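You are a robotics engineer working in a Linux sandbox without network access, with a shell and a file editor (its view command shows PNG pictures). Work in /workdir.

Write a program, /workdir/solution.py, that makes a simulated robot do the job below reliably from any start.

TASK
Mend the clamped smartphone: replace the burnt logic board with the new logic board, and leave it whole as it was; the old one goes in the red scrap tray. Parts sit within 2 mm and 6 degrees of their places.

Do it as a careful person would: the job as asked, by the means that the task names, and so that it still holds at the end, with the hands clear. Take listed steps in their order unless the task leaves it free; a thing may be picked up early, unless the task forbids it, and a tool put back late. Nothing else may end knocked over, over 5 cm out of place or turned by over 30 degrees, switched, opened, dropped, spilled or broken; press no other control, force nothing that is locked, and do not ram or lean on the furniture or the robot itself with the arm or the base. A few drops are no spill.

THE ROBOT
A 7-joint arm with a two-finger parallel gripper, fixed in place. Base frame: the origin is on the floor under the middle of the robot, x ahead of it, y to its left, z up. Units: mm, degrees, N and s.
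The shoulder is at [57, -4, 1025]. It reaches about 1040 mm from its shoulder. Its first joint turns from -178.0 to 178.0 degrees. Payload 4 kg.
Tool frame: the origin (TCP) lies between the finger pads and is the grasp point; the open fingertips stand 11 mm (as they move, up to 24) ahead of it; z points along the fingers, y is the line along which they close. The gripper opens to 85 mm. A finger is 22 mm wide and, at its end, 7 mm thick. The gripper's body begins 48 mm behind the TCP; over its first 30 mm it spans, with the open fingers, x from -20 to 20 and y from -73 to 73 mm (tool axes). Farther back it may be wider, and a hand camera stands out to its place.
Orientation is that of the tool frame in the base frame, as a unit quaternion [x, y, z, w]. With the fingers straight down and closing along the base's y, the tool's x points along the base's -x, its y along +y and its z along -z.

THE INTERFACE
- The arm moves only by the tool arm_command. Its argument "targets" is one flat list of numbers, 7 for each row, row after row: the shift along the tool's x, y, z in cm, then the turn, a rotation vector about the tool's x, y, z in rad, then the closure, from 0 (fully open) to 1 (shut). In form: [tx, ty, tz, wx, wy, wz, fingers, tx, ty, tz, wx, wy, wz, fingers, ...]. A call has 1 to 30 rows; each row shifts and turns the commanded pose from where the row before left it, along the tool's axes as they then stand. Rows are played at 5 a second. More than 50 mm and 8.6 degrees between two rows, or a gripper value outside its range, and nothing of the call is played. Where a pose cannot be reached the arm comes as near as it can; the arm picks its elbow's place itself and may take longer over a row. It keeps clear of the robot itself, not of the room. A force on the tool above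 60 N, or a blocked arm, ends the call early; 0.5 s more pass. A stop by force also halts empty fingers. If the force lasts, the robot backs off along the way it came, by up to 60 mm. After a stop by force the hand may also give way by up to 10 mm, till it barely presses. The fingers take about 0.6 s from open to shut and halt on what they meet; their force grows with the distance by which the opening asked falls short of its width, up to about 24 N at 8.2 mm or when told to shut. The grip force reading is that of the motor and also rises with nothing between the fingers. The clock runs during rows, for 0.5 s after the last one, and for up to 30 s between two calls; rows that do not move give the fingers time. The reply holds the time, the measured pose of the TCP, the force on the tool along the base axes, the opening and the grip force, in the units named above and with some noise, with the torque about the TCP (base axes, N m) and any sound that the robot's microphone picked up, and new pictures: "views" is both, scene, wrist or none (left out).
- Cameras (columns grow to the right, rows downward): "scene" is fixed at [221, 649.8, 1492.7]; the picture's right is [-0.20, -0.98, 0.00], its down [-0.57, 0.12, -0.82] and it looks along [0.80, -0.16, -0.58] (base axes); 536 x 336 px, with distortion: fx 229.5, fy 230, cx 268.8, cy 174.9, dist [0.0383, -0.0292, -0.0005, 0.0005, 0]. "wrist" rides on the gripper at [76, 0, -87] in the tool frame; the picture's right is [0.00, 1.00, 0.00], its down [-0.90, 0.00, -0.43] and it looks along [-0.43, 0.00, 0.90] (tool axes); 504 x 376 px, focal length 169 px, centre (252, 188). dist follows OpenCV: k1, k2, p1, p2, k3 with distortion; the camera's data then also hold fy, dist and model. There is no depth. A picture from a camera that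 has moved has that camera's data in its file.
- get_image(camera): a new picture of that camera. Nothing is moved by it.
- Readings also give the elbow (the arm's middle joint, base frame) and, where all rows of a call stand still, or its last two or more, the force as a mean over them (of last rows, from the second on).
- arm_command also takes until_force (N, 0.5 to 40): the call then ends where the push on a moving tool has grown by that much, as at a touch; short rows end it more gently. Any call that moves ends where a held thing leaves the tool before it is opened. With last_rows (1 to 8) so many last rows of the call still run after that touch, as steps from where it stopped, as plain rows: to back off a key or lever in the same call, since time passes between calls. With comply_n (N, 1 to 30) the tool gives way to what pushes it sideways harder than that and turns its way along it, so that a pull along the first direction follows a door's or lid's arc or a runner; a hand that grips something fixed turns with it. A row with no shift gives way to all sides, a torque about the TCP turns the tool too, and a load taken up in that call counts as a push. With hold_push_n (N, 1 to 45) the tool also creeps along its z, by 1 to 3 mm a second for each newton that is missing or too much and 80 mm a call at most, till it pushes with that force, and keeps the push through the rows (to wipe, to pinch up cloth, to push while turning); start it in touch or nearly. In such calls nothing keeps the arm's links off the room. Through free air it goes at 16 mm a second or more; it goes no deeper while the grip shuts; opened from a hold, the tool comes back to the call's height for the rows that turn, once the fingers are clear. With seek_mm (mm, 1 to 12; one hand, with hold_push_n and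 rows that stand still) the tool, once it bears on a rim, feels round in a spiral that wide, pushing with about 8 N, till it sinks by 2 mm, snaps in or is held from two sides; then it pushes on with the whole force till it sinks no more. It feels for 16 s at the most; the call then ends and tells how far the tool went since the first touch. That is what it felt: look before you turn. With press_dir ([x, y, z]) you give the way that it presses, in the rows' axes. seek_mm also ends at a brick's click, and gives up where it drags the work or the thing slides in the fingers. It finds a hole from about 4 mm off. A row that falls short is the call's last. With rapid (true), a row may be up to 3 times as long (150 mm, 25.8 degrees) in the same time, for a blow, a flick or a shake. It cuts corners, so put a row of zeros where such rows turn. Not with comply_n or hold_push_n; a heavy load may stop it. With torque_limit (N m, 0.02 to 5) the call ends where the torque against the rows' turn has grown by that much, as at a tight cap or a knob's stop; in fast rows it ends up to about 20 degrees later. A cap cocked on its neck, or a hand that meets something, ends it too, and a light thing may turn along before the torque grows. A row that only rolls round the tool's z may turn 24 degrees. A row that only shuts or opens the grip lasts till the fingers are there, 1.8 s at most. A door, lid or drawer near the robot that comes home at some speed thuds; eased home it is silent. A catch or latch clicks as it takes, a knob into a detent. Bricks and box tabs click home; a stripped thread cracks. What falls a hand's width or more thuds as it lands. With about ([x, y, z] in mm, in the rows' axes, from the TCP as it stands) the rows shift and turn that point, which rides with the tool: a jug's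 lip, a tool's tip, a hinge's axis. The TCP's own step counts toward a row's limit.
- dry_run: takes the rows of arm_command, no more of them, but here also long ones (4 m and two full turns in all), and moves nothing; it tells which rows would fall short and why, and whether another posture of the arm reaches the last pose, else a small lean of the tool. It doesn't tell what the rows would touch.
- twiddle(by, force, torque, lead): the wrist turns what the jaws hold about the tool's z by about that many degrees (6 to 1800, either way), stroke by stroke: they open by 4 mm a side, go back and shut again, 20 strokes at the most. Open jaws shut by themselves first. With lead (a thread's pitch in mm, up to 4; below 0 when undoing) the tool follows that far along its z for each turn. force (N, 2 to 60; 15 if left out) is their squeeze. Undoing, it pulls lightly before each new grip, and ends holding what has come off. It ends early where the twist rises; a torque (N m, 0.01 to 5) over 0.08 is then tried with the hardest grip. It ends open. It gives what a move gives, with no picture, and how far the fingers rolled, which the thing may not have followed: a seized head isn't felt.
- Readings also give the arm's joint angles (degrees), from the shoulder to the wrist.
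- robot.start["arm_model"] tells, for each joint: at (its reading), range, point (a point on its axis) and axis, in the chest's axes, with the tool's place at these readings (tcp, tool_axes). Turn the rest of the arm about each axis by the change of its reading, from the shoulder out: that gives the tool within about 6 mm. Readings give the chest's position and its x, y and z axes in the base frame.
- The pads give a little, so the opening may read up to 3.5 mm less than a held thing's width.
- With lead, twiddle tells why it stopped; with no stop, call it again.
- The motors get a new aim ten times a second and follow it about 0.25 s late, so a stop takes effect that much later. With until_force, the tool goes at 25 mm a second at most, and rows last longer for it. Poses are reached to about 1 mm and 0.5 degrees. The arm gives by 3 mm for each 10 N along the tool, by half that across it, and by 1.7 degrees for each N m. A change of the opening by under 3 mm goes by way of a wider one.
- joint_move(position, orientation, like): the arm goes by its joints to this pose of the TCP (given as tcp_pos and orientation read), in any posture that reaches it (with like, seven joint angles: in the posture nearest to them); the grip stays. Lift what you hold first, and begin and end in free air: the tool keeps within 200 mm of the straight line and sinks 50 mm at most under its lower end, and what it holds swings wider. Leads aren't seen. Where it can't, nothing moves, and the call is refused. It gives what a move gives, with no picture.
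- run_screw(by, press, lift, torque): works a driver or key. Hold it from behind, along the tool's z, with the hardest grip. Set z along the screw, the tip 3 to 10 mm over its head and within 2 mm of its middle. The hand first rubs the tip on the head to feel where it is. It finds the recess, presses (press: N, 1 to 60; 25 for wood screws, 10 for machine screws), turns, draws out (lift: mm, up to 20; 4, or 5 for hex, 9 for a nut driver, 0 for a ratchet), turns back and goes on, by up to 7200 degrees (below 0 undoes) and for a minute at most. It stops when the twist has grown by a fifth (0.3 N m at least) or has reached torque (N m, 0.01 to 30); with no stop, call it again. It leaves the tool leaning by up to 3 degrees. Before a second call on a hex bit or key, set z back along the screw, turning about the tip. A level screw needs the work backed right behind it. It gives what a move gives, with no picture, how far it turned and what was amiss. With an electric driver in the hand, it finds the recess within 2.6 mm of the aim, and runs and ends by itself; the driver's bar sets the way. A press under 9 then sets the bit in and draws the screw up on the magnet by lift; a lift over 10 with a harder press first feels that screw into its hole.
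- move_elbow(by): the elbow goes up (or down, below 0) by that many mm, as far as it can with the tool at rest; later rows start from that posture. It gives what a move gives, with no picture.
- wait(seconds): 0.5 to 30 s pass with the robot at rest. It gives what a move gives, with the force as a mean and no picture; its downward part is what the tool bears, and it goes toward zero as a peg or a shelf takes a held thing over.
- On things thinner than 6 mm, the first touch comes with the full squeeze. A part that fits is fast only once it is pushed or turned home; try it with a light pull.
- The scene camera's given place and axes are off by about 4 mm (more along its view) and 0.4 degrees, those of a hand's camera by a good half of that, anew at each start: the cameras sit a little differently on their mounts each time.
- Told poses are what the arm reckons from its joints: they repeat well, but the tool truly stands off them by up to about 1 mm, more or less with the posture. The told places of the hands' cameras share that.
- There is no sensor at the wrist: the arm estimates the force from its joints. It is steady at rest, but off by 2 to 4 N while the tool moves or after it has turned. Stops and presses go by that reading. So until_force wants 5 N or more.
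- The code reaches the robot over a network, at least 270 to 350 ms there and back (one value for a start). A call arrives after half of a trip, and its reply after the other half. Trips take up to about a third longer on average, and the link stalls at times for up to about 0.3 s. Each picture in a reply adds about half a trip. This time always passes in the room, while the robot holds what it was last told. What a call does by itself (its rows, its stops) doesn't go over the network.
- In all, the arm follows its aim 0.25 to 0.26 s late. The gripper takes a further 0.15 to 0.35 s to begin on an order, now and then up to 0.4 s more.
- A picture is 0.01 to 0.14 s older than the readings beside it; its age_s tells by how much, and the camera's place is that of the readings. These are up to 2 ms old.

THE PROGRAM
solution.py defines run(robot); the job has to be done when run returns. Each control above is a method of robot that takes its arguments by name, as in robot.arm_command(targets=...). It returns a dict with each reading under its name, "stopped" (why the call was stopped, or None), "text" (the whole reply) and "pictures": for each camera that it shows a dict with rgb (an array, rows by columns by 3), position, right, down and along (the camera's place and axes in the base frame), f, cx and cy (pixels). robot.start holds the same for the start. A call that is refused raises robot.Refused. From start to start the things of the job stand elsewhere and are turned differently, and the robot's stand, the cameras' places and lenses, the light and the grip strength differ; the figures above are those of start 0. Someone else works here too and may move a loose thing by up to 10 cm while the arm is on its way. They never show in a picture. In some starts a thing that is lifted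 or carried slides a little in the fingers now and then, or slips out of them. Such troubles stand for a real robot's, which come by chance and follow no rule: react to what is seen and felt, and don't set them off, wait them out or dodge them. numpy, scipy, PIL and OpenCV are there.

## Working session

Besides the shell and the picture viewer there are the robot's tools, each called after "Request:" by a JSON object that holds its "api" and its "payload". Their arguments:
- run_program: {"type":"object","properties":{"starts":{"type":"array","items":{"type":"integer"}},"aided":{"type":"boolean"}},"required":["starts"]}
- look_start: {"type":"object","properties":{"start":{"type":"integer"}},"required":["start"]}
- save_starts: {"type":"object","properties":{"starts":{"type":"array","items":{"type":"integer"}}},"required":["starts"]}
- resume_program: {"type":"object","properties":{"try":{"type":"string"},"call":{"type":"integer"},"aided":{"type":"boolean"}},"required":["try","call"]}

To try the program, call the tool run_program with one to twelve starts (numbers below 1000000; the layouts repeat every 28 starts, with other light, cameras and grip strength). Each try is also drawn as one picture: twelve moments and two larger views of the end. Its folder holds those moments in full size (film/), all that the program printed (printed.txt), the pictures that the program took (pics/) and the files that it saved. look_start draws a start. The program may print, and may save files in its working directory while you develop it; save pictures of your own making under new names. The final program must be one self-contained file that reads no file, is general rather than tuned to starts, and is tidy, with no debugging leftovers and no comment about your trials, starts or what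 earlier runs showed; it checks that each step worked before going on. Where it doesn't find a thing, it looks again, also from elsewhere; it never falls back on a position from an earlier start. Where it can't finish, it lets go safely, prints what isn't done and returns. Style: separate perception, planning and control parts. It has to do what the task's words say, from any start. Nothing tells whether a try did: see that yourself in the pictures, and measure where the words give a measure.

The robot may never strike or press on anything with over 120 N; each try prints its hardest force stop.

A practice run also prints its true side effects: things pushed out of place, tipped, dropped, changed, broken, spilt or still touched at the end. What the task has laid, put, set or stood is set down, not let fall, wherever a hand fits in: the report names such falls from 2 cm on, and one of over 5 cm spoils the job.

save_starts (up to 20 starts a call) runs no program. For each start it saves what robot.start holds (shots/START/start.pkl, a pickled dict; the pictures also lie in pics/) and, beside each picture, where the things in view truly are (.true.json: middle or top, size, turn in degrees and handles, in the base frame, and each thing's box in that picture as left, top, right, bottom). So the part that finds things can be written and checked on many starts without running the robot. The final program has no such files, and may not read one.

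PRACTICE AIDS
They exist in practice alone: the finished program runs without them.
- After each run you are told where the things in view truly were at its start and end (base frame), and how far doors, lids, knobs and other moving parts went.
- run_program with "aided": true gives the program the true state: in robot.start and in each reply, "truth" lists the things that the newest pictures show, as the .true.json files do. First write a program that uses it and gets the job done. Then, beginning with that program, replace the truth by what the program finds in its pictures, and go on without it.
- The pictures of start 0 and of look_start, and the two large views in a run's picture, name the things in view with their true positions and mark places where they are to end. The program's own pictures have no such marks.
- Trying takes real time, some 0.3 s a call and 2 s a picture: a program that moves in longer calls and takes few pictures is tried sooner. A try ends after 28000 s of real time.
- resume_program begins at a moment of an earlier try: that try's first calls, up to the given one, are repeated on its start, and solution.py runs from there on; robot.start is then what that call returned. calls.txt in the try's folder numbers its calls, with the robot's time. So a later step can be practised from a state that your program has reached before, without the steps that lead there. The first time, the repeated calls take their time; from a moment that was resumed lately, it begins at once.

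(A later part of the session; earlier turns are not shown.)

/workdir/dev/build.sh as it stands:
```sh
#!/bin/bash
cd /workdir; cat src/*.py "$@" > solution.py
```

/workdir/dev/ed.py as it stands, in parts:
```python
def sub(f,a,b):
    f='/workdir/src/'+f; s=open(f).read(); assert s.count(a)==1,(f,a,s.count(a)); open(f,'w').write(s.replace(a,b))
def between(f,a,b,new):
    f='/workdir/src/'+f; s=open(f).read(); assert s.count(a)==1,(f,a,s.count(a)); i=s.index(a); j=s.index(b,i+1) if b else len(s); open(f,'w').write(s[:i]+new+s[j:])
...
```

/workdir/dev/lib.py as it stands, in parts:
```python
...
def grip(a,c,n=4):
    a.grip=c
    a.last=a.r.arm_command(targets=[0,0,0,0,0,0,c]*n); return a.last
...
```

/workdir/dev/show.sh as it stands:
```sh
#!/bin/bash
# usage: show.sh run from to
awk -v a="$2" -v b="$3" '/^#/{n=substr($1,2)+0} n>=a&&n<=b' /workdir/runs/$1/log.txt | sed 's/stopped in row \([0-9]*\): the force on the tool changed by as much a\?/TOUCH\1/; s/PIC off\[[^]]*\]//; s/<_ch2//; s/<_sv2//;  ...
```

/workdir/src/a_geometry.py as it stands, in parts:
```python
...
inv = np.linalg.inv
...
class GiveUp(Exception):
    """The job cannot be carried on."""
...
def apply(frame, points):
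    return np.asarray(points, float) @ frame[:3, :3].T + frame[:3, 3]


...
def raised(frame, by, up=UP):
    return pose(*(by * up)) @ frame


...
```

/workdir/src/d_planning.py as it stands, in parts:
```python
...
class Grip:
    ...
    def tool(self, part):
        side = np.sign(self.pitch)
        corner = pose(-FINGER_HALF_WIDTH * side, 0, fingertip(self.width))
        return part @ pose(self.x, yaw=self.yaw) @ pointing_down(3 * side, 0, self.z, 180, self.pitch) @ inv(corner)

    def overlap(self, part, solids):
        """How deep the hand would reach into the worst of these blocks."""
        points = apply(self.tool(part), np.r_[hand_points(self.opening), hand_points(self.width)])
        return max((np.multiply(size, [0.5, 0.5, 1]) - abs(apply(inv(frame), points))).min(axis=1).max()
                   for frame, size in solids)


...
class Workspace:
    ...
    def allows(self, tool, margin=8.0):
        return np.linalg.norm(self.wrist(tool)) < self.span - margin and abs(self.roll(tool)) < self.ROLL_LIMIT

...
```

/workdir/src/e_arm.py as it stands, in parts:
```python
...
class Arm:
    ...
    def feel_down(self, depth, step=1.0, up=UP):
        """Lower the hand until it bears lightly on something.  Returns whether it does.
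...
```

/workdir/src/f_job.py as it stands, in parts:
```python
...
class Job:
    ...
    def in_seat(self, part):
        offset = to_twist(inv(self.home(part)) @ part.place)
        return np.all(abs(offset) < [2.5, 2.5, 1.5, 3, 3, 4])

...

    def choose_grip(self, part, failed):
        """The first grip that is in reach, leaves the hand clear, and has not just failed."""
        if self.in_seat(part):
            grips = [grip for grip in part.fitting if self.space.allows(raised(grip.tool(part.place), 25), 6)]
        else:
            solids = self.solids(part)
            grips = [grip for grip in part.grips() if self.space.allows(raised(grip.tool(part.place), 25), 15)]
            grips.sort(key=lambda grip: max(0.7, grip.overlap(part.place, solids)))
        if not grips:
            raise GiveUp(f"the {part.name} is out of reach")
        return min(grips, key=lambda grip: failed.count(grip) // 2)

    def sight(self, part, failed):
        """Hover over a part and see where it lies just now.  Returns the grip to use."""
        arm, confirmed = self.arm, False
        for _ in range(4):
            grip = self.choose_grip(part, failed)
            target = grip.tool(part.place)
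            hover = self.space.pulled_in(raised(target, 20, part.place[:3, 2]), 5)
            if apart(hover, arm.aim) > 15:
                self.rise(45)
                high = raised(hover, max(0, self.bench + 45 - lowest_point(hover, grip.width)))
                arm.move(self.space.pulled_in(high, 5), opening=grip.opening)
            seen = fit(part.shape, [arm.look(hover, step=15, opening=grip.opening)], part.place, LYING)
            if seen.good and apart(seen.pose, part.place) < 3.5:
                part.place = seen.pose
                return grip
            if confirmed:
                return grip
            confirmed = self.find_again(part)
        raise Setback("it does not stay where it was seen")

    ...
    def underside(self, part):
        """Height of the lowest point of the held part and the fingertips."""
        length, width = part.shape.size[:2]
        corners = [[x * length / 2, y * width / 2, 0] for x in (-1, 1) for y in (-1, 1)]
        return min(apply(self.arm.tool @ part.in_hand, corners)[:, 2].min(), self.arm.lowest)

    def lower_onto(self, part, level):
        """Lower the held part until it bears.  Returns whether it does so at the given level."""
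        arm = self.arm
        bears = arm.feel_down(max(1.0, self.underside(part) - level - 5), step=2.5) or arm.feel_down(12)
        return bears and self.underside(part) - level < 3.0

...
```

View /tmp/m1.png

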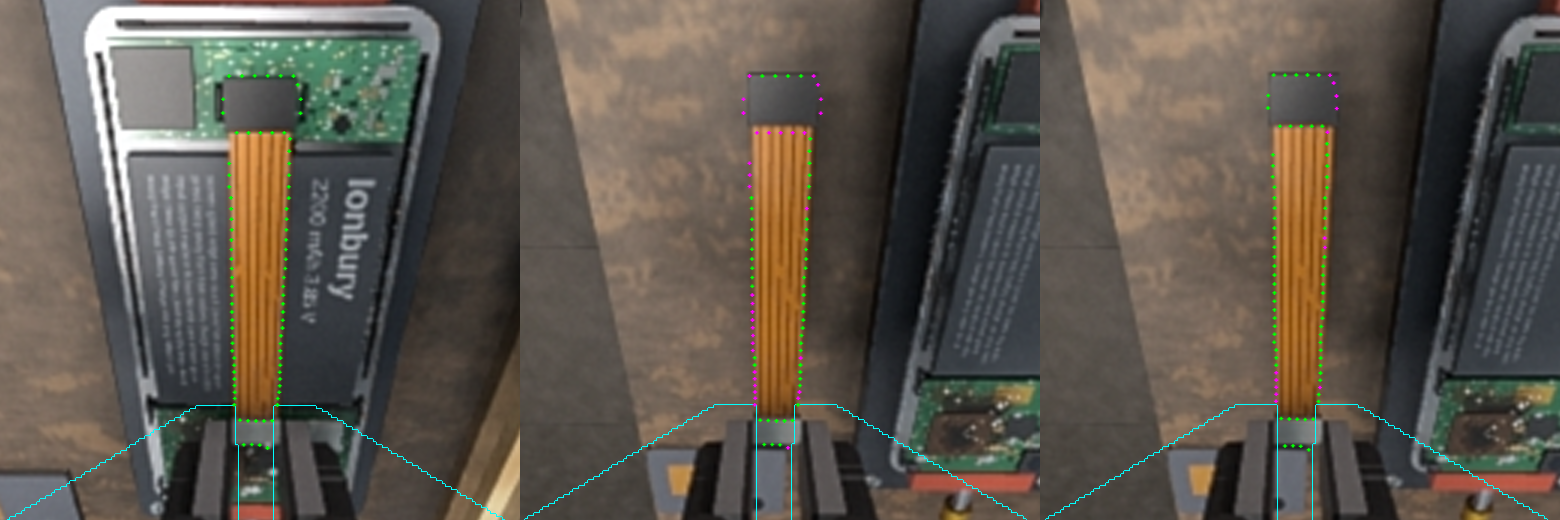

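```bash
cd /workdir && cat > /tmp/e.py <<'E'
exec(open('/workdir/dev/ed.py').read())
sub(F,"""        bears = arm.feel_down(max(1.0, self.underside(part) - level - 5), step=2.5) or arm.feel_down(12)
""","""        bears = arm.feel_down(max(1.0, self.underside(part) - level - 5), step=2.5) or arm.feel_down(arm.lowest - level + 7)
""")
between(F,"    def choose_grip(self, part, failed):","    def sight(self",'''    def choose_grip(self, part, failed):
        """The first grip that is in reach, leaves the hand clear, and is unlike those that have just failed."""
        seated, solids = self.in_seat(part), self.solids(part)
        grips = [grip for grip in (part.fitting if seated else part.grips())
                 if self.space.allows(raised(grip.tool(part.place), 25), 6 if seated else 15)]
        if not grips:
            raise GiveUp(f"the {part.name} is out of reach")

        def cost(grip):
            alike = sum(0.2 * (other == grip) + 0.3 * ((other.yaw - grip.yaw) % 180 == 0) for other in failed[1:])
            return alike + (0 if seated else max(0.7, grip.overlap(part.place, solids)))

        return min(grips, key=cost)

''')
sub(D,"""        return max((np.multiply(size, [0.5, 0.5, 1]) - abs(apply(inv(frame), points))).min(axis=1).max()
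                   for frame, size in solids)""","""        return max((np.multiply(size, [0.5, 0.5, 1]) + [2.5, 2.5, 0] - abs(apply(inv(frame), points))).min(axis=1).max()
                   for frame, size in solids)""")
sub(D,'''"""How deep the hand would reach into the worst of these blocks."""''','''"""How deep the hand would reach into the worst of these blocks, with a margin around each."""''')
E
python3 /tmp/e.py; cat dev/ed.py; dev/build.sh dev/log.py; grep -n "def sight" -B3 src/f_job.py
```

```text
def sub(f,a,b):
    f='/workdir/src/'+f; s=open(f).read(); assert s.count(a)==1,(f,a,s.count(a)); open(f,'w').write(s.replace(a,b))
def between(f,a,b,new):
    f='/workdir/src/'+f; s=open(f).read(); assert s.count(a)==1,(f,a,s.count(a)); i=s.index(a); j=s.index(b,i+1) if b else len(s); open(f,'w').write(s[:i]+new+s[j:])
A,B,C,D,E,F='a_geometry.py b_shapes.py c_perception.py d_planning.py e_arm.py f_job.py'.split()
241-
242-        return min(grips, key=cost)
243-
244:    def sight(self, part, failed):
```

Request:
{"api": "run_program", "payload": {"starts": [8,9,10,11,12,13,14,15,16,17], "aided": true}}

```text
start 8: the program ran to its end; ended at 356 s after 191 calls; force stops 0; side effects: none; picture: runs/026_start8/film.png
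truly, at the start (base frame, mm): new logic board middle [419.0, 643.0, 779.0], turned -46.0 degrees; back shell middle [481.0, 509.0, 784.0], turned -45.0 degrees; red scrap tray top [592.0, 377.0, 764.0], turned -45.0 degrees; small block rest middle [419.0, 643.0, 768.0], turned -46.0 degrees
truly, at the end (base frame, mm): back shell middle [481.0, 509.0, 784.0], turned -45.0 degrees; burnt logic board middle [581.0, 383.0, 767.0], turned -45.0 degrees; red scrap tray top [592.0, 377.0, 764.0], turned -45.0 degrees; ribbed rest middle [564.0, 564.0, 768.0], turned -45.0 degrees; small block rest middle [419.0, 643.0, 768.0], turned -46.0 degrees; red scrap tray middle [592.0, 377.0, 769.0], turned -45.0 degrees; data cable USB plug middle [520.0, 688.0, 764.0], turned -45.0 degrees; soldering iron cord middle [594.0, 667.0, 765.0]; soldering iron middle [761.0, 598.0, 785.0], turned 45.0 degrees; soldering station middle [582.0, 777.0, 783.0], turned -45.0 degrees; sim tray middle [507.0, 784.0, 761.0], turned -124.0 degrees; iron rest middle [753.0, 590.0, 776.0], turned -45.0 degrees; stencil pouch middle [537.0, 834.0, 761.0], turned -134.0 degrees; parts tray middle [484.0, 883.0, 770.0], turned -132.0 degrees; soldering tile middle [856.0, 488.0, 761.0], turned -45.0 degrees; rosin tub lid middle [618.0, 885.0, 784.0], turned -95.0 degrees
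truly, parts that move: soldering station dial turns from 0 (shut) to 140 (open) degrees: 0 at the start, 0 to 0 on the way, 0 at the end
done: take the back shell off
done: take the board guard off
done: take the ribbon connector off
done: put the burnt logic board in the scrap tray
done: fit the new logic board
done: fit the ribbon connector
done: fit the board guard
done: fit the back shell

start 9: the program ran to its end; ended at 371 s after 200 calls; force stops 0; side effects: none; picture: runs/026_start9/film.png
truly, at the start (base frame, mm): new logic board middle [384.0, 633.0, 779.0], turned -31.0 degrees; back shell middle [445.0, 474.0, 784.0], turned -45.0 degrees; red scrap tray top [556.0, 342.0, 764.0], turned -45.0 degrees; red scrap tray middle [556.0, 342.0, 769.0], turned -45.0 degrees; ribbed rest middle [528.0, 528.0, 768.0], turned -45.0 degrees; small block rest middle [384.0, 633.0, 768.0], turned -31.0 degrees
truly, at the end (base frame, mm): back shell middle [445.0, 474.0, 784.0], turned -45.0 degrees; burnt logic board middle [544.0, 347.0, 767.0], turned -45.0 degrees; red scrap tray top [556.0, 342.0, 764.0], turned -45.0 degrees; ribbed rest middle [528.0, 528.0, 768.0], turned -45.0 degrees; small block rest middle [384.0, 633.0, 768.0], turned -31.0 degrees; red scrap tray middle [556.0, 342.0, 769.0], turned -45.0 degrees; data cable USB plug middle [484.0, 653.0, 764.0], turned -45.0 degrees; soldering iron cord middle [558.0, 632.0, 765.0]; soldering iron middle [725.0, 563.0, 785.0], turned 45.0 degrees; soldering station middle [546.0, 742.0, 783.0], turned -45.0 degrees; sim tray middle [472.0, 749.0, 761.0], turned -124.0 degrees; iron rest middle [717.0, 555.0, 776.0], turned -45.0 degrees; blue repair board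 middle [794.0, 473.0, 765.0], turned -36.0 degrees; soldering tile middle [820.0, 453.0, 761.0], turned -45.0 degrees; reworked board middle [845.0, 428.0, 764.0], turned -52.0 degrees; glass dish middle [778.0, 707.0, 776.0], turned -45.0 degrees
truly, parts that move: soldering station dial turns from 0 (shut) to 140 (open) degrees: 0 at the start, 0 to 0 on the way, 0 at the end
done: take the back shell off
done: take the board guard off
done: take the ribbon connector off
done: put the burnt logic board in the scrap tray
done: fit the new logic board
done: fit the ribbon connector
done: fit the board guard
done: fit the back shell

start 10: the program ran to its end; ended at 378 s after 195 calls; force stops 0; side effects: none; picture: runs/026_start10/film.png
truly, at the start (base frame, mm): new logic board middle [384.0, 551.0, 779.0], turned -50.0 degrees; back shell middle [481.0, 368.0, 784.0], turned -45.0 degrees; red scrap tray top [592.0, 236.0, 764.0], turned -45.0 degrees; small block rest middle [384.0, 551.0, 768.0], turned -50.0 degrees; ribbed rest middle [563.0, 422.0, 768.0], turned -45.0 degrees; data cable USB plug middle [520.0, 547.0, 764.0], turned -45.0 degrees; red scrap tray middle [592.0, 236.0, 769.0], turned -45.0 degrees; soldering iron cord middle [593.0, 526.0, 765.0]; sim tray middle [507.0, 643.0, 761.0], turned -124.0 degrees
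truly, at the end (base frame, mm): back shell middle [481.0, 368.0, 784.0], turned -45.0 degrees; burnt logic board middle [580.0, 240.0, 767.0], turned -46.0 degrees; red scrap tray top [592.0, 236.0, 764.0], turned -45.0 degrees; ribbed rest middle [563.0, 422.0, 768.0], turned -45.0 degrees; red scrap tray middle [592.0, 236.0, 769.0], turned -45.0 degrees; data cable USB plug middle [520.0, 547.0, 764.0], turned -45.0 degrees; soldering iron cord middle [593.0, 526.0, 765.0]; small block rest middle [384.0, 551.0, 768.0], turned -50.0 degrees; soldering iron middle [761.0, 457.0, 785.0], turned 45.0 degrees; soldering station middle [581.0, 636.0, 783.0], turned -45.0 degrees; sim tray middle [507.0, 643.0, 761.0], turned -124.0 degrees; iron rest middle [753.0, 449.0, 776.0], turned -45.0 degrees; blue repair board middle [829.0, 367.0, 765.0], turned -36.0 degrees; soldering tile middle [855.0, 347.0, 761.0], turned -45.0 degrees; reworked board middle [880.0, 322.0, 764.0], turned -52.0 degrees; glass dish middle [813.0, 601.0, 776.0], turned -45.0 degrees
truly, parts that move: soldering station dial turns from 0 (shut) to 140 (open) degrees: 0 at the start, 0 to 0 on the way, 0 at the end
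done: take the back shell off
done: take the board guard off
done: take the ribbon connector off
done: put the burnt logic board in the scrap tray
done: fit the new logic board
done: fit the ribbon connector
done: fit the board guard
done: fit the back shell

start 11: the program ran to its end; ended at 446 s after 230 calls; force stops 0; side effects: none; picture: runs/026_start11/film.png
truly, at the start (base frame, mm): new logic board middle [387.0, 560.0, 779.0], turned -17.0 degrees; back shell middle [516.0, 474.0, 784.0], turned -45.0 degrees; red scrap tray top [627.0, 342.0, 764.0], turned -45.0 degrees; board change leaflet middle [853.0, 164.0, 893.0], turned -44.0 degrees; red scrap tray middle [627.0, 342.0, 769.0], turned -45.0 degrees
truly, at the end (base frame, mm): back shell middle [516.0, 474.0, 784.0], turned -45.0 degrees; burnt logic board middle [617.0, 347.0, 767.0], turned -44.0 degrees; red scrap tray top [628.0, 342.0, 764.0], turned -45.0 degrees; ribbed rest middle [599.0, 528.0, 768.0], turned -45.0 degrees; small block rest middle [386.0, 560.0, 768.0], turned -17.0 degrees; data cable USB plug middle [555.0, 653.0, 764.0], turned -45.0 degrees; soldering iron cord middle [629.0, 632.0, 765.0]; red scrap tray middle [628.0, 342.0, 769.0], turned -45.0 degrees; soldering station middle [617.0, 742.0, 783.0], turned -45.0 degrees; sim tray middle [542.0, 749.0, 761.0], turned -124.0 degrees; soldering iron middle [796.0, 563.0, 785.0], turned 45.0 degrees; soldering station dial middle [577.0, 778.0, 780.0], turned to 0.0 degrees (shut 0.0, open 140.0); iron rest middle [788.0, 555.0, 776.0], turned -45.0 degrees; stencil pouch middle [572.0, 799.0, 761.0], turned -134.0 degrees; connector strip middle [490.0, 814.0, 766.0], turned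 -42.0 degrees; gasket card middle [514.0, 815.0, 769.0], turned -132.0 degrees
truly, parts that move: soldering station dial turns from 0 (shut) to 140 (open) degrees: 0 at the start, 0 to 0 on the way, 0 at the end
done: take the back shell off
done: take the board guard off
ribbon connector: it slipped out of the fingers
done: take the ribbon connector off
done: put the burnt logic board in the scrap tray
done: fit the new logic board
done: fit the ribbon connector
done: fit the board guard
done: fit the back shell

start 12: the program ran to its end; ended at 445 s after 232 calls; force stops 0; side effects: none; picture: runs/026_start12/film.png
truly, at the start (base frame, mm): new logic board middle [392.0, 615.0, 779.0], turned -50.0 degrees; back shell middle [516.0, 474.0, 784.0], turned -45.0 degrees; red scrap tray top [627.0, 342.0, 764.0], turned -45.0 degrees; small block rest middle [392.0, 615.0, 768.0], turned -50.0 degrees
truly, at the end (base frame, mm): new logic board middle [544.0, 446.0, 782.0], turned -45.0 degrees; ribbon connector middle [346.0, 558.0, 761.0], turned -46.0 degrees; board guard middle [386.0, 485.0, 762.0], turned -45.0 degrees; back shell middle [457.0, 414.0, 764.0], turned -45.0 degrees; burnt logic board middle [618.0, 348.0, 767.0], turned -45.0 degrees; red scrap tray top [627.0, 341.0, 764.0], turned -45.0 degrees; ribbed rest middle [599.0, 528.0, 768.0], turned -45.0 degrees; red scrap tray middle [627.0, 341.0, 769.0], turned -45.0 degrees; soldering iron cord middle [629.0, 631.0, 765.0]; data cable USB plug middle [555.0, 653.0, 764.0], turned -45.0 degrees; small block rest middle [392.0, 615.0, 768.0], turned -50.0 degrees; soldering iron middle [796.0, 563.0, 785.0], turned 45.0 degrees; iron rest middle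 [788.0, 555.0, 776.0], turned -45.0 degrees; soldering station middle [617.0, 742.0, 783.0], turned -45.0 degrees; sim tray middle [543.0, 749.0, 761.0], turned -124.0 degrees; blue repair board middle [865.0, 473.0, 765.0], turned -36.0 degrees
done: take the back shell off
done: take the board guard off
done: take the ribbon connector off
burnt logic board: it slipped out of the fingers
done: put the burnt logic board in the scrap tray
new logic board: it slipped out of the fingers
new logic board: it slipped out of the fingers
new logic board: the fingers closed to 44.0 mm
new logic board: the fingers closed to 43.5 mm
new logic board: the fingers landed on something
new logic board: the fingers closed to 43.5 mm
new logic board: the fingers landed on something
new logic board: it slipped out of the fingers
new logic board: the fingers landed on something
new logic board: the fingers closed to 44.0 mm
new logic board: the fingers landed on something
new logic board: the fingers closed to 43.5 mm
stopped: the new logic board could not be handled
not done: fit the new logic board; fit the ribbon connector; fit the board guard; fit the back shell

start 13: the program ran to its end; ended at 401 s after 223 calls; force stops 0; side effects: none; picture: runs/026_start13/film.png
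truly, at the start (base frame, mm): new logic board middle [386.0, 481.0, 779.0], turned -56.0 degrees; back shell middle [516.0, 332.0, 784.0], turned -45.0 degrees; red scrap tray top [627.0, 200.0, 764.0], turned -45.0 degrees; red scrap tray middle [627.0, 200.0, 769.0], turned -45.0 degrees
truly, at the end (base frame, mm): back shell middle [516.0, 332.0, 784.0], turned -45.0 degrees; burnt logic board middle [616.0, 206.0, 767.0], turned -46.0 degrees; red scrap tray top [626.0, 200.0, 764.0], turned -45.0 degrees; ribbed rest middle [599.0, 387.0, 768.0], turned -45.0 degrees; red scrap tray middle [626.0, 200.0, 769.0], turned -45.0 degrees; data cable USB plug middle [556.0, 513.0, 764.0], turned -50.0 degrees; soldering iron cord middle [629.0, 490.0, 765.0]; small block rest middle [386.0, 481.0, 768.0], turned -56.0 degrees; soldering iron middle [796.0, 421.0, 785.0], turned 45.0 degrees; soldering station middle [617.0, 601.0, 783.0], turned -45.0 degrees; sim tray middle [543.0, 607.0, 761.0], turned -124.0 degrees; iron rest middle [788.0, 414.0, 776.0], turned -45.0 degrees; soldering station dial middle [578.0, 637.0, 780.0], turned to 0.0 degrees (shut 0.0, open 140.0); stencil pouch middle [572.0, 657.0, 761.0], turned -134.0 degrees; gasket card middle [514.0, 674.0, 769.0], turned -132.0 degrees; connector strip middle [490.0, 673.0, 766.0], turned -42.0 degrees
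truly, parts that move: soldering station dial turns from 0 (shut) to 140 (open) degrees: 0 at the start, 0 to 0 on the way, 0 at the end
done: take the back shell off
done: take the board guard off
done: take the ribbon connector off
done: put the burnt logic board in the scrap tray
done: fit the new logic board
done: fit the ribbon connector
done: fit the board guard
done: fit the back shell

start 14: the program ran to its end; ended at 408 s after 221 calls; force stops 0; side effects: none; picture: runs/026_start14/film.png
truly, at the start (base frame, mm): new logic board middle [383.0, 694.0, 779.0], turned -37.0 degrees; back shell middle [481.0, 509.0, 784.0], turned -45.0 degrees; red scrap tray top [592.0, 377.0, 764.0], turned -45.0 degrees
truly, at the end (base frame, mm): back shell middle [481.0, 509.0, 784.0], turned -45.0 degrees; burnt logic board middle [581.0, 382.0, 767.0], turned -45.0 degrees; red scrap tray top [592.0, 377.0, 764.0], turned -45.0 degrees; ribbed rest middle [563.0, 564.0, 768.0], turned -45.0 degrees; red scrap tray middle [592.0, 377.0, 769.0], turned -45.0 degrees; data cable USB plug middle [520.0, 688.0, 764.0], turned -45.0 degrees; soldering iron cord middle [593.0, 667.0, 765.0]; small block rest middle [383.0, 694.0, 768.0], turned -37.0 degrees; soldering iron middle [761.0, 599.0, 785.0], turned 45.0 degrees; soldering station middle [581.0, 778.0, 783.0], turned -45.0 degrees; sim tray middle [507.0, 784.0, 761.0], turned -124.0 degrees; iron rest middle [753.0, 591.0, 776.0], turned -45.0 degrees; soldering station dial middle [542.0, 814.0, 780.0], turned to 0.0 degrees (shut 0.0, open 140.0); stencil pouch middle [536.0, 834.0, 761.0], turned -134.0 degrees; gasket card middle [478.0, 851.0, 769.0], turned -132.0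 degrees; connector strip middle [454.0, 850.0, 766.0], turned -42.0 degrees
truly, parts that move: tweezer leg turns from 0 (shut) to 3 (open) degrees: -0 at the start, -0 to -0 on the way, -0 at the end; soldering station dial turns from 0 (shut) to 140 (open) degrees: 0 at the start, 0 to 0 on the way, 0 at the end
done: take the back shell off
done: take the board guard off
done: take the ribbon connector off
done: put the burnt logic board in the scrap tray
done: fit the new logic board
done: fit the ribbon connector
done: fit the board guard
done: fit the back shell

start 15: the program ran to its end; ended at 205 s after 87 calls; force stops 0; side effects: none; picture: runs/026_start15/film.png
truly, at the start (base frame, mm): new logic board middle [435.0, 646.0, 779.0], turned -14.0 degrees; back shell middle [516.0, 474.0, 784.0], turned -45.0 degrees; red scrap tray top [627.0, 342.0, 764.0], turned -45.0 degrees
truly, at the end (base frame, mm): new logic board middle [435.0, 646.0, 779.0], turned -14.0 degrees; ribbon connector middle [434.0, 458.0, 761.0], turned -46.0 degrees; board guard middle [481.0, 385.0, 762.0], turned -45.0 degrees; back shell middle [354.0, 568.0, 764.0], turned -46.0 degrees; burnt logic board middle [544.0, 446.0, 782.0], turned -45.0 degrees; red scrap tray top [627.0, 342.0, 764.0], turned -45.0 degrees; red scrap tray middle [627.0, 342.0, 769.0], turned -45.0 degrees; ribbed rest middle [599.0, 528.0, 768.0], turned -45.0 degrees; soldering iron middle [796.0, 563.0, 785.0], turned 45.0 degrees; soldering iron cord middle [629.0, 632.0, 765.0]; data cable USB plug middle [555.0, 653.0, 764.0], turned -45.0 degrees; iron rest middle [788.0, 555.0, 776.0], turned -45.0 degrees; small block rest middle [435.0, 646.0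, 768.0], turned -14.0 degrees; blue repair board middle [865.0, 473.0, 765.0], turned -36.0 degrees; soldering tile middle [891.0, 453.0, 761.0], turned -45.0 degrees; soldering station middle [617.0, 742.0, 783.0], turned -45.0 degrees
truly, parts that move: soldering station dial turns from 0 (shut) to 140 (open) degrees: 0 at the start, 0 to 0 on the way, 0 at the end
done: take the back shell off
done: take the board guard off
done: take the ribbon connector off
stopped: the logic board was not found
not done: put the burnt logic board in the scrap tray; fit the new logic board; fit the ribbon connector; fit the board guard; fit the back shell

start 16: the program ran to its end; ended at 369 s after 202 calls; force stops 0; side effects: none; picture: runs/026_start16/film.png
truly, at the start (base frame, mm): new logic board middle [425.0, 527.0, 779.0], turned -23.0 degrees; back shell middle [481.0, 368.0, 784.0], turned -45.0 degrees; red scrap tray top [592.0, 236.0, 764.0], turned -45.0 degrees
truly, at the end (base frame, mm): back shell middle [481.0, 368.0, 784.0], turned -45.0 degrees; burnt logic board middle [582.0, 242.0, 767.0], turned -45.0 degrees; red scrap tray top [592.0, 236.0, 764.0], turned -45.0 degrees; ribbed rest middle [563.0, 422.0, 768.0], turned -45.0 degrees; small block rest middle [425.0, 527.0, 768.0], turned -23.0 degrees; red scrap tray middle [592.0, 236.0, 769.0], turned -45.0 degrees; data cable USB plug middle [520.0, 547.0, 764.0], turned -45.0 degrees; soldering iron cord middle [593.0, 526.0, 765.0]; soldering iron middle [761.0, 457.0, 785.0], turned 45.0 degrees; soldering station middle [581.0, 636.0, 783.0], turned -45.0 degrees; sim tray middle [507.0, 643.0, 761.0], turned -124.0 degrees; iron rest middle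 [753.0, 449.0, 776.0], turned -45.0 degrees; soldering station dial middle [542.0, 672.0, 780.0], turned to 0.0 degrees (shut 0.0, open 140.0); stencil pouch middle [537.0, 693.0, 761.0], turned -134.0 degrees; parts tray middle [484.0, 742.0, 770.0], turned -132.0 degrees; soldering tile middle [855.0, 347.0, 761.0], turned -45.0 degrees
truly, parts that move: soldering station dial turns from 0 (shut) to 140 (open) degrees: 0 at the start, 0 to 0 on the way, 0 at the end
done: take the back shell off
done: take the board guard off
done: take the ribbon connector off
done: put the burnt logic board in the scrap tray
done: fit the new logic board
done: fit the ribbon connector
done: fit the board guard
done: fit the back shell

start 17: the program ran to its end; ended at 363 s after 198 calls; force stops 0; side effects: none; picture: runs/026_start17/film.png
truly, at the start (base frame, mm): new logic board middle [279.0, 643.0, 779.0], turned -57.0 degrees; back shell middle [410.0, 509.0, 784.0], turned -45.0 degrees; red scrap tray top [521.0, 377.0, 764.0], turned -45.0 degrees; small block rest middle [279.0, 643.0, 768.0], turned -57.0 degrees; red scrap tray middle [521.0, 377.0, 769.0], turned -45.0 degrees; ribbed rest middle [493.0, 564.0, 768.0], turned -45.0 degrees
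truly, at the end (base frame, mm): back shell middle [410.0, 509.0, 784.0], turned -45.0 degrees; burnt logic board middle [511.0, 382.0, 767.0], turned -45.0 degrees; red scrap tray top [521.0, 378.0, 764.0], turned -45.0 degrees; ribbed rest middle [493.0, 564.0, 768.0], turned -45.0 degrees; red scrap tray middle [521.0, 378.0, 769.0], turned -45.0 degrees; data cable USB plug middle [449.0, 688.0, 764.0], turned -45.0 degrees; small block rest middle [279.0, 643.0, 768.0], turned -57.0 degrees; soldering iron cord middle [523.0, 667.0, 765.0]; soldering iron middle [690.0, 598.0, 785.0], turned 45.0 degrees; soldering station middle [510.0, 778.0, 783.0], turned -45.0 degrees; sim tray middle [436.0, 784.0, 761.0], turned -124.0 degrees; iron rest middle [682.0, 591.0, 776.0], turned -45.0 degrees; soldering station dial middle [471.0, 814.0, 780.0], turned to 0.0 degrees (shut 0.0, open 140.0); stencil pouch middle [466.0, 834.0, 761.0], turned -134.0 degrees; parts tray middle [413.0, 883.0, 770.0], turned -132.0 degrees; soldering tile middle [785.0, 488.0, 761.0], turned -45.0 degrees
truly, parts that move: top pedestal drawer slides from 0 (shut) to 455 (open) mm: 0 at the start, 0 to 0 on the way, 0 at the end; soldering station dial turns from 0 (shut) to 140 (open) degrees: 0 at the start, 0 to 0 on the way, 0 at the end
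done: take the back shell off
done: take the board guard off
done: take the ribbon connector off
done: put the burnt logic board in the scrap tray
done: fit the new logic board
done: fit the ribbon connector
done: fit the board guard
done: fit the back shell
```

```bash
cd /workdir && python3 dev/sum.py 026 | cut -c1-700; dev/show.sh 026_start15 76 88
```

```text
026_start8 t355.4 shell @-181,-48 | guard @44,-84 | conne @2,-65 | tray @163,-18 | board | conne | guard | shell 
026_start9 t371.3 shell @-180,-36 | guard @91,-88 | conne @32,-66 | tray @162,-20 | board | conne | guard | shell 
026_start10 t377.4 shell @-181,-42 | guard @43,-87 | conne @-1,-65 | tray @163,-21 | board | conne | guard | shell L L 
026_start11 t446.1 shell @0,-88 | guard @96,-80 | conne #78!ribbon connector: it slipped out of the fingers L L #93:H[0.4,1.6,-0.3,0.7,-0.2,-1.0] @-196,-98 | tray L L L L L L @162,-19 | board | conne | guard | shell @1,-1 L L 
026_start12 t444.8 shell @2,-84 | guard @-95,-84 | conne @-135,-61 | tray #87!burnt logic board: it slipped out of the fingers L L @163,-18 #129!new logic board: it slipped out of the fingers L L #141!new logic board: it slipped out of the fingers L L #152!new logic board: the fingers closed to 44.0 mm #159!new logic board: the fingers closed to 43.5 mm #167!new logic board: the fingers landed on something #176!new logic board: the fingers closed to 43.5 mm #184!new logic board: the fingers landed on something #192!new logic board: it slipped out of the fingers #200!new logic board: the fingers landed on something #213!new logic board: the fingers closed to 44.0 mm #220!new logic board: the 
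026_start13 t400.6 shell @-154,117 | guard @91,-87 | conne @32,-64 | tray @163,-19 | boardx4 | conne | guard #186:H[1.6,0.2,-0.3,-0.4,-0.3,-0.1] | shell 
026_start14 t408.3 shell @-179,-42 | guard @69,-87 | conne @26,-67 | tray @164,-18 | board @-282,7 | conne | guard | shell 
026_start15 t205.3 shell @-180,-48 | guard @42,-87 | conne @-1,-69 L L L L L L #85!stopped: the logic board was not found #85!not done: put the burnt logic board in the scrap tray; fit the new
026_start16 t368.5 shell @-180,-38 | guard @92,-88 | conne #71:H[0.2,0.3,-1.6,0.2,-2.5,-0.3] @32,-66 | tray @164,-18 | board | conne | guard | shell 
026_start17 t362.6 shell @0,-87 | guard @-96,-85 | conne @-139,-77 | tray @164,-18 | board | conne | guard | shell 
#76 t167.2 rise<sight tip[-1.9 -69.3] low45.1 y180 p-11.8 w16.3 F[-1 0 0] 
#77 t168.7 sight<transfer tip[41.1 0 ] low45.3 y-180 p-15.1 w55.6 F[-1 1 1] 
#78 t170.0 sight<transfer tip[41.3 0.7] low39.6 y180 p-15.2 w55.6 F[-1 1 1] 
 fit board sight<transfer n1 [40 0.8 19.5 0 0 -0.1] d[1 0.8 0 0 0 -0.1] e0.60 c0.63 s1.00
#79 t171.6 rise<look_for tip[41.2 0.5] low70.3 y-180 p-15.1 w55.6 F[-1 2 -1] 
#80 t176.0 look_from<look_for tip[34.9 -116.3] low74.0 y88 p25.1 w85.2 F[-2 -2 -1] 
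 fit board look_for<find_again n1 [39.9 -0.9 21.9 -1.7 -0.9 -0.1] d[0.9 -5.9 9.9 -1.7 -0.9 -0.1] e0.62 c0.72 s1.00
#81 t181.3 look_from<look_for tip[4.2 1.8] low80.6 y178 p-0.0 w85.2 F[0 2 0] 
 fit board look_for<find_again n1 [40.9 0.9 18.6 -1.2 -3.9 0.5] d[-4.1 0.9 6.6 -1.2 -3.9 0.5] e0.62 c0.45 s1.00
 fit board look_for<find_again n1 [40.3 0.9 19.4 -0.9 -3.5 0.7] d[3.3 -0.1 -4.6 -0.9 -3.5 0.7] e0.61 c0.46 s1.00
#82 t186.4 look_from<look_for tip[45.6 -85.5] low92.1 y88 p-0.0 w85.2 F[0 -1 -1] 
 fit board look_for<find_again n1 [38.9 0.4 18.4 2.2 10.7 -0.1] d[-0.1 -0.6 6.4 2.2 10.6 -0.1] e0.65 c0.52 s1.00
 fit board look_for<find_again n1 [40.5 0.2 24.7 -7.9 -1.9 0.8] d[0.5 0.2 0.7 -7.9 -1.9 0.8] e0.63 c0.56 s1.00
#83 t190.7 look_from<look_for tip[-56.7 -153.1] low132.6 y88 p25.1 w85.2 F[-2 -3 0] 
#84 t194.2 look_from<look_for tip[72.1 -197.6] low133.1 y88 p25.2 w85.2 F[-4 -3 0] 
#85 t199.8 look_from<look_for tip[94.5 -1.2] low80.7 y178 p-0.1 w85.2 F[-2 1 0] 
 fit board look_for<find_again n1 [40 0.7 20 0.4 -4.8 -0.3] d[-2.1 -1.1 8 0.1 -4.8 -5.3] e0.70 c0.50 s1.00
 fit board look_for<find_again n1 [40 0.7 20.3 0.2 -4.5 -0.3] d[1 -0.3 -3.7 0.2 -4.5 -0.3] e0.70 c0.50 s1.00
*** stopped: the logic board was not found
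*** not done: put the burnt logic board in the scrap tray; fit the new logic board; fit the ribbon connector; fit the board guard; fit the back shell
#86 t203.5 withdraw<run tip[94.1 -0.6] low190.7 y178 p0.1 w85.2 F[-1 1 0] 
#87 t205.3 set_opening<withdraw tip[94.5 -0.6] low190.8 y178 p-0.1 w85.2 F[0 0 0] 
```

```bash
cd /workdir && dev/show.sh 026_start12 88 150 | grep -v 'home_in\|fit board look_for' | cut -c1-160
```

```text
#88 t176.5 rise<recover tip[41.7 1 ] low54.9 y-180 p-15.1 w50.8 F[0 1 0] 
 grip burnt logic board [40.1 0.6 19.5 0 0 0.4] (-5, -0.4, -15, 0.0) overlap 0.4
#89 t178.0 sight<transfer tip[42.9 1.5] low39.9 y-180 p-15.2 w55.9 F[0 0 1] 
 fit board sight<transfer n1 [37.8 0 19.5 0 0 1.6] d[-2.3 -0.7 0 0 0 1.2] e0.30 c0.21 s1.00
#90 t179.6 rise<look_for tip[43 1.5] low70.7 y-180 p-15.2 w55.9 F[1 0 -1] 
#91 t183.8 look_from<look_for tip[35.2 -115.8] low73.9 y88 p25.3 w85.3 F[1 0 2] 
#92 t189.0 look_from<look_for tip[6.5 3.2] low80.7 y178 p0.1 w85.3 F[0 0 0] 
 grip burnt logic board [29 5.4 23.1 0.3 10.6 -9.8] (-5, -0.4, -15, 0.0) overlap -4.4
#93 t190.5 sight<transfer tip[35 5.3] low46.3 y170 p-4.3 w55.9 F[1 -1 3] 
#94 t191.8 sight<transfer tip[36.3 5.6] low44.8 y170 p-4.3 w55.9 F[1 0 2] 
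 fit board sight<transfer n1 [29.1 5.4 23.1 0.4 10.6 -9.5] d[0.1 0 0 0 0 0.3] e0.80 c0.56 s1.00
#99 t198.3 feel_down<reach_for tip[31.3 5.2] low24.7 y170 p-4.3 w55.9 F[0 0 0] 
#104 t204.5 set_opening<pick tip[32.2 4.8] low24.5 y171 p-4.3 w50.8 F[-1 0 -1] 
 fit board pick<transfer n1 [29.2 5.2 23 0.4 10.6 -9.5] d[0.2 -0.1 0 0 0 0 ] e0.73 c0.50 s0.82
#105 t206.7 pick<transfer tip[31.8 5.4] low33.3 y171 p-4.3 w50.8 F[1 -1 -1] 
#106 t207.8 rise<pick tip[31.8 5.5] low36.8 y171 p-4.3 w50.8 F[1 -1 0] 
#107 t209.4 carry<pick tip[31.7 5.4] low36.6 y171 p-14.9 w50.8 F[1 0 0] TRUE[-0.4 0.5 0.7] -0 tilt1/0
 fit board follow<check_hold n1 [29.3 6 36.6 0 -0.1 -9.8] d[0 0.3 0 0 0 -0.1] e0.78 c0.53 s0.96
 in hand vs nominal [0.1 -0.1 -0.4 -0.2 -0.1 -0.3]
#108 t212.8 carry<scrap tip[163.3 -18.8] low36.1 y-180 p-15.0 w50.8 F[0 0 -1] TRUE[-0.3 -0.5 0.2] 0 tilt1/0
 fit board follow<check_hold n1 [160.6 -18.6 36.1 -0.1 -0.2 -0.1] d[-0.1 0.3 0 0 -0.1 0 ] e0.89 c0.55 s0.96
 in hand vs nominal [0.1 -0.1 -0.4 -0.2 -0.1 -0.3]
 fit p tray scrap<transfer n1 [172.1 -15 0 0 0 0.2] d[0.5 0.3 0 0 0 0.1] e0.68 c0.55 s0.72
#109 t216.0 feel_down<lower_onto tip[163.3 -18.8] low9.2 y-180 p-15.0 w50.8 F[0 0 3] 
#110 t218.9 feel_down<lower_onto tip[163.6 -17.9] low4.4 y-180 p-14.8 w50.8 F[-1 1 0] TOUCH10 
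#111 t220.6 feel_down<lower_onto tip[163.7 -17.7] low4.2 y-180 p-14.8 w50.8 F[-1 1 4] 
#112 t221.8 ease<let_go tip[163.6 -17.8] low4.2 y-180 p-14.8 w50.8 F[0 1 0] 
#113 t223.8 set_opening<let_go tip[163.3 -17.8] low5.2 y-180 p-14.8 w55.9 F[-1 1 0] 
#114 t225.3 let_go<scrap tip[163.3 -18.1] low13.3 y-180 p-14.8 w55.9 F[1 1 -3] 
#115 t226.7 let_go<scrap tip[163.3 -18.1] low27.4 y-180 p-14.8 w55.9 F[1 0 -2] 
 fit board let_go<scrap n1 [161.1 -17 4 0 0 0.1] d[0 0.8 0 0 0 0.1] e0.77 c0.57 s1.00
*** done: put the burnt logic board in the scrap tray
 grip new logic board [-187.5 12.2 16 0 0 -5.4] (4, -0.4, 15, 0.0) overlap -7.7
#116 t228.2 rise<sight tip[163.5 -18.3] low45.4 y-180 p-14.8 w55.9 F[1 1 -3] 
#117 t231.0 sight<transfer tip[-190.6 11.9] low46.0 y175 p14.8 w55.9 F[0 -1 -2] 
#118 t232.2 sight<transfer tip[-190.2 11.5] low36.3 y175 p14.9 w55.9 F[1 0 -2] 
 fit board sight<transfer n1 [-187.5 12.7 16 0 0 -5 ] d[-0.1 0.4 0 0 0 0.4] e0.87 c0.82 s1.00
#123 t238.7 feel_down<reach_for tip[-190.8 12.6] low16.0 y175 p15.0 w55.9 F[1 -1 1] 
#125 t241.9 set_opening<pick tip[-191.2 12.8] low15.3 y175 p15.0 w50.8 F[0 -1 1] 
 fit board pick<transfer n1 [-188.1 12.5 16 0 0 -5 ] d[-0.5 -0.3 0 0 0 0 ] e0.83 c0.81 s0.83
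#126 t244.1 pick<transfer tip[-191.1 13.1] low24.2 y175 p15.0 w50.8 F[1 0 -3] 
#127 t245.3 rise<pick tip[-190.9 12.6] low35.7 y175 p15.1 w50.8 F[0 1 -1] 
#128 t246.5 carry<pick tip[-191 12.7] low34.4 y175 p15.0 w50.8 F[1 1 -1] TRUE[0.5 -0.1 1.2] -0 tilt0/0
 fit board follow<check_hold n1 [-187.9 12.3 35.2 0 0 -5 ] d[0 0 0 0 0 0] e0.98 c0.79 s1.00
 in hand vs nominal [-0.5 0 0.4 0 0 0.5]
#129 t251.6 carry<install tip[35.5 -0.6] low32.2 y179 p14.9 w42.1 F[-1 2 -1] stopped in row 18: the held thing left the tool; the command TRUE[-38.4 1 -9.8] -1 
*** new logic board: it slipped out of the fingers
#130 t252.9 rise<recover tip[35.4 -1 ] low55.5 y179 p14.9 w42.1 F[1 0 -3] 
#131 t254.0 rise<look_for tip[35.5 -0.4] low69.4 y179 p14.9 w42.1 F[1 2 -1] 
#132 t257.9 look_from<look_for tip[33.8 -118 ] low73.9 y87 p24.9 w85.3 F[1 1 -2] 
#133 t264.1 look_from<look_for tip[5.2 0.4] low81.4 y178 p0.3 w85.3 F[0 1 -2] 
 grip new logic board [1 0.8 23.8 0 0 -1.5] (-5, -0.4, -15, 0.0) overlap -3.9
#134 t266.1 sight<transfer tip[3.8 0.4] low44.5 y179 p-14.8 w55.1 F[1 2 -1] 
 fit board sight<transfer n1 [1.5 0.3 23.8 0 0 -1.5] d[0.5 -0.5 0 0 0 0 ] e0.86 c0.73 s1.00
#136 t269.6 feel_down<reach_for tip[3.9 0 ] low23.9 y179 p-14.7 w55.1 F[1 0 1] 
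#137 t271.6 set_opening<pick tip[4 0.1] low23.6 y178 p-14.8 w50.8 F[1 0 1] 
 fit board pick<transfer n1 [1.4 0.3 23.8 0 0 -1.4] d[-0.1 0 0 0 0 0.1] e0.89 c0.69 s0.82
#138 t273.9 pick<transfer tip[4.1 0.1] low32.7 y178 p-14.7 w50.8 F[0 0 -2] 
#139 t274.9 rise<pick tip[4.4 0.1] low35.5 y178 p-14.7 w50.8 F[-1 0 -1] 
#140 t276.1 carry<pick tip[4.4 0.1] low35.4 y178 p-14.7 w50.8 F[0 0 -1] TRUE[-0.4 -0.4 0.7] 0 tilt0/0
 fit board follow<check_hold n1 [1.9 0.4 35.7 0 0 -1.5] d[0.1 0.1 0.1 0 -0.1 -0.1] e0.93 c0.69 s0.96
 in hand vs nominal [0 0.1 -0.1 -0.2 -0.2 0.1]
#141 t278.9 carry<install tip[42.7 -0.6] low33.4 y180 p-14.7 w42.4 F[-1 1 1] stopped in row 4: the held thing left the tool; the commande TRUE[-0.2 0.4 -14.6] -
*** new logic board: it slipped out of the fingers
#142 t280.3 rise<recover tip[42.9 -0.5] low54.9 y180 p-14.7 w42.4 F[-1 0 -1] 
#143 t281.5 rise<look_for tip[42.8 -0.5] low70.7 y180 p-14.7 w42.4 F[-1 0 -1] 
#144 t285.8 look_from<look_for tip[34 -117.6] low73.9 y87 p25.0 w85.3 F[-1 0 0] 
#145 t291.8 look_from<look_for tip[5.6 1 ] low81.4 y177 p-0.0 w85.3 F[-1 0 0] 
 grip new logic board [39.9 0.4 19.7 3.1 -3.3 0.7] (0, 1.25, -12, 0) overlap 0.3
#146 t293.8 sight<transfer tip[45.8 -0.3] low46.6 y-180 p-15.1 w58.3 F[-3 0 -2] 
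#147 t295.1 sight<transfer tip[45.7 -0.4] low42.3 y-180 p-15.1 w58.1 F[-2 1 0] 
 fit board sight<transfer n1 [40.3 0.3 19.7 3.1 -3.2 0.5] d[0.4 -0.2 0 0 0 -0.2] e0.77 c0.79 s1.00
#150 t299.4 feel_down<reach_for tip[47.5 0.3] low22.0 y179 p-15.0 w58.1 F[1 -1 0] 
```

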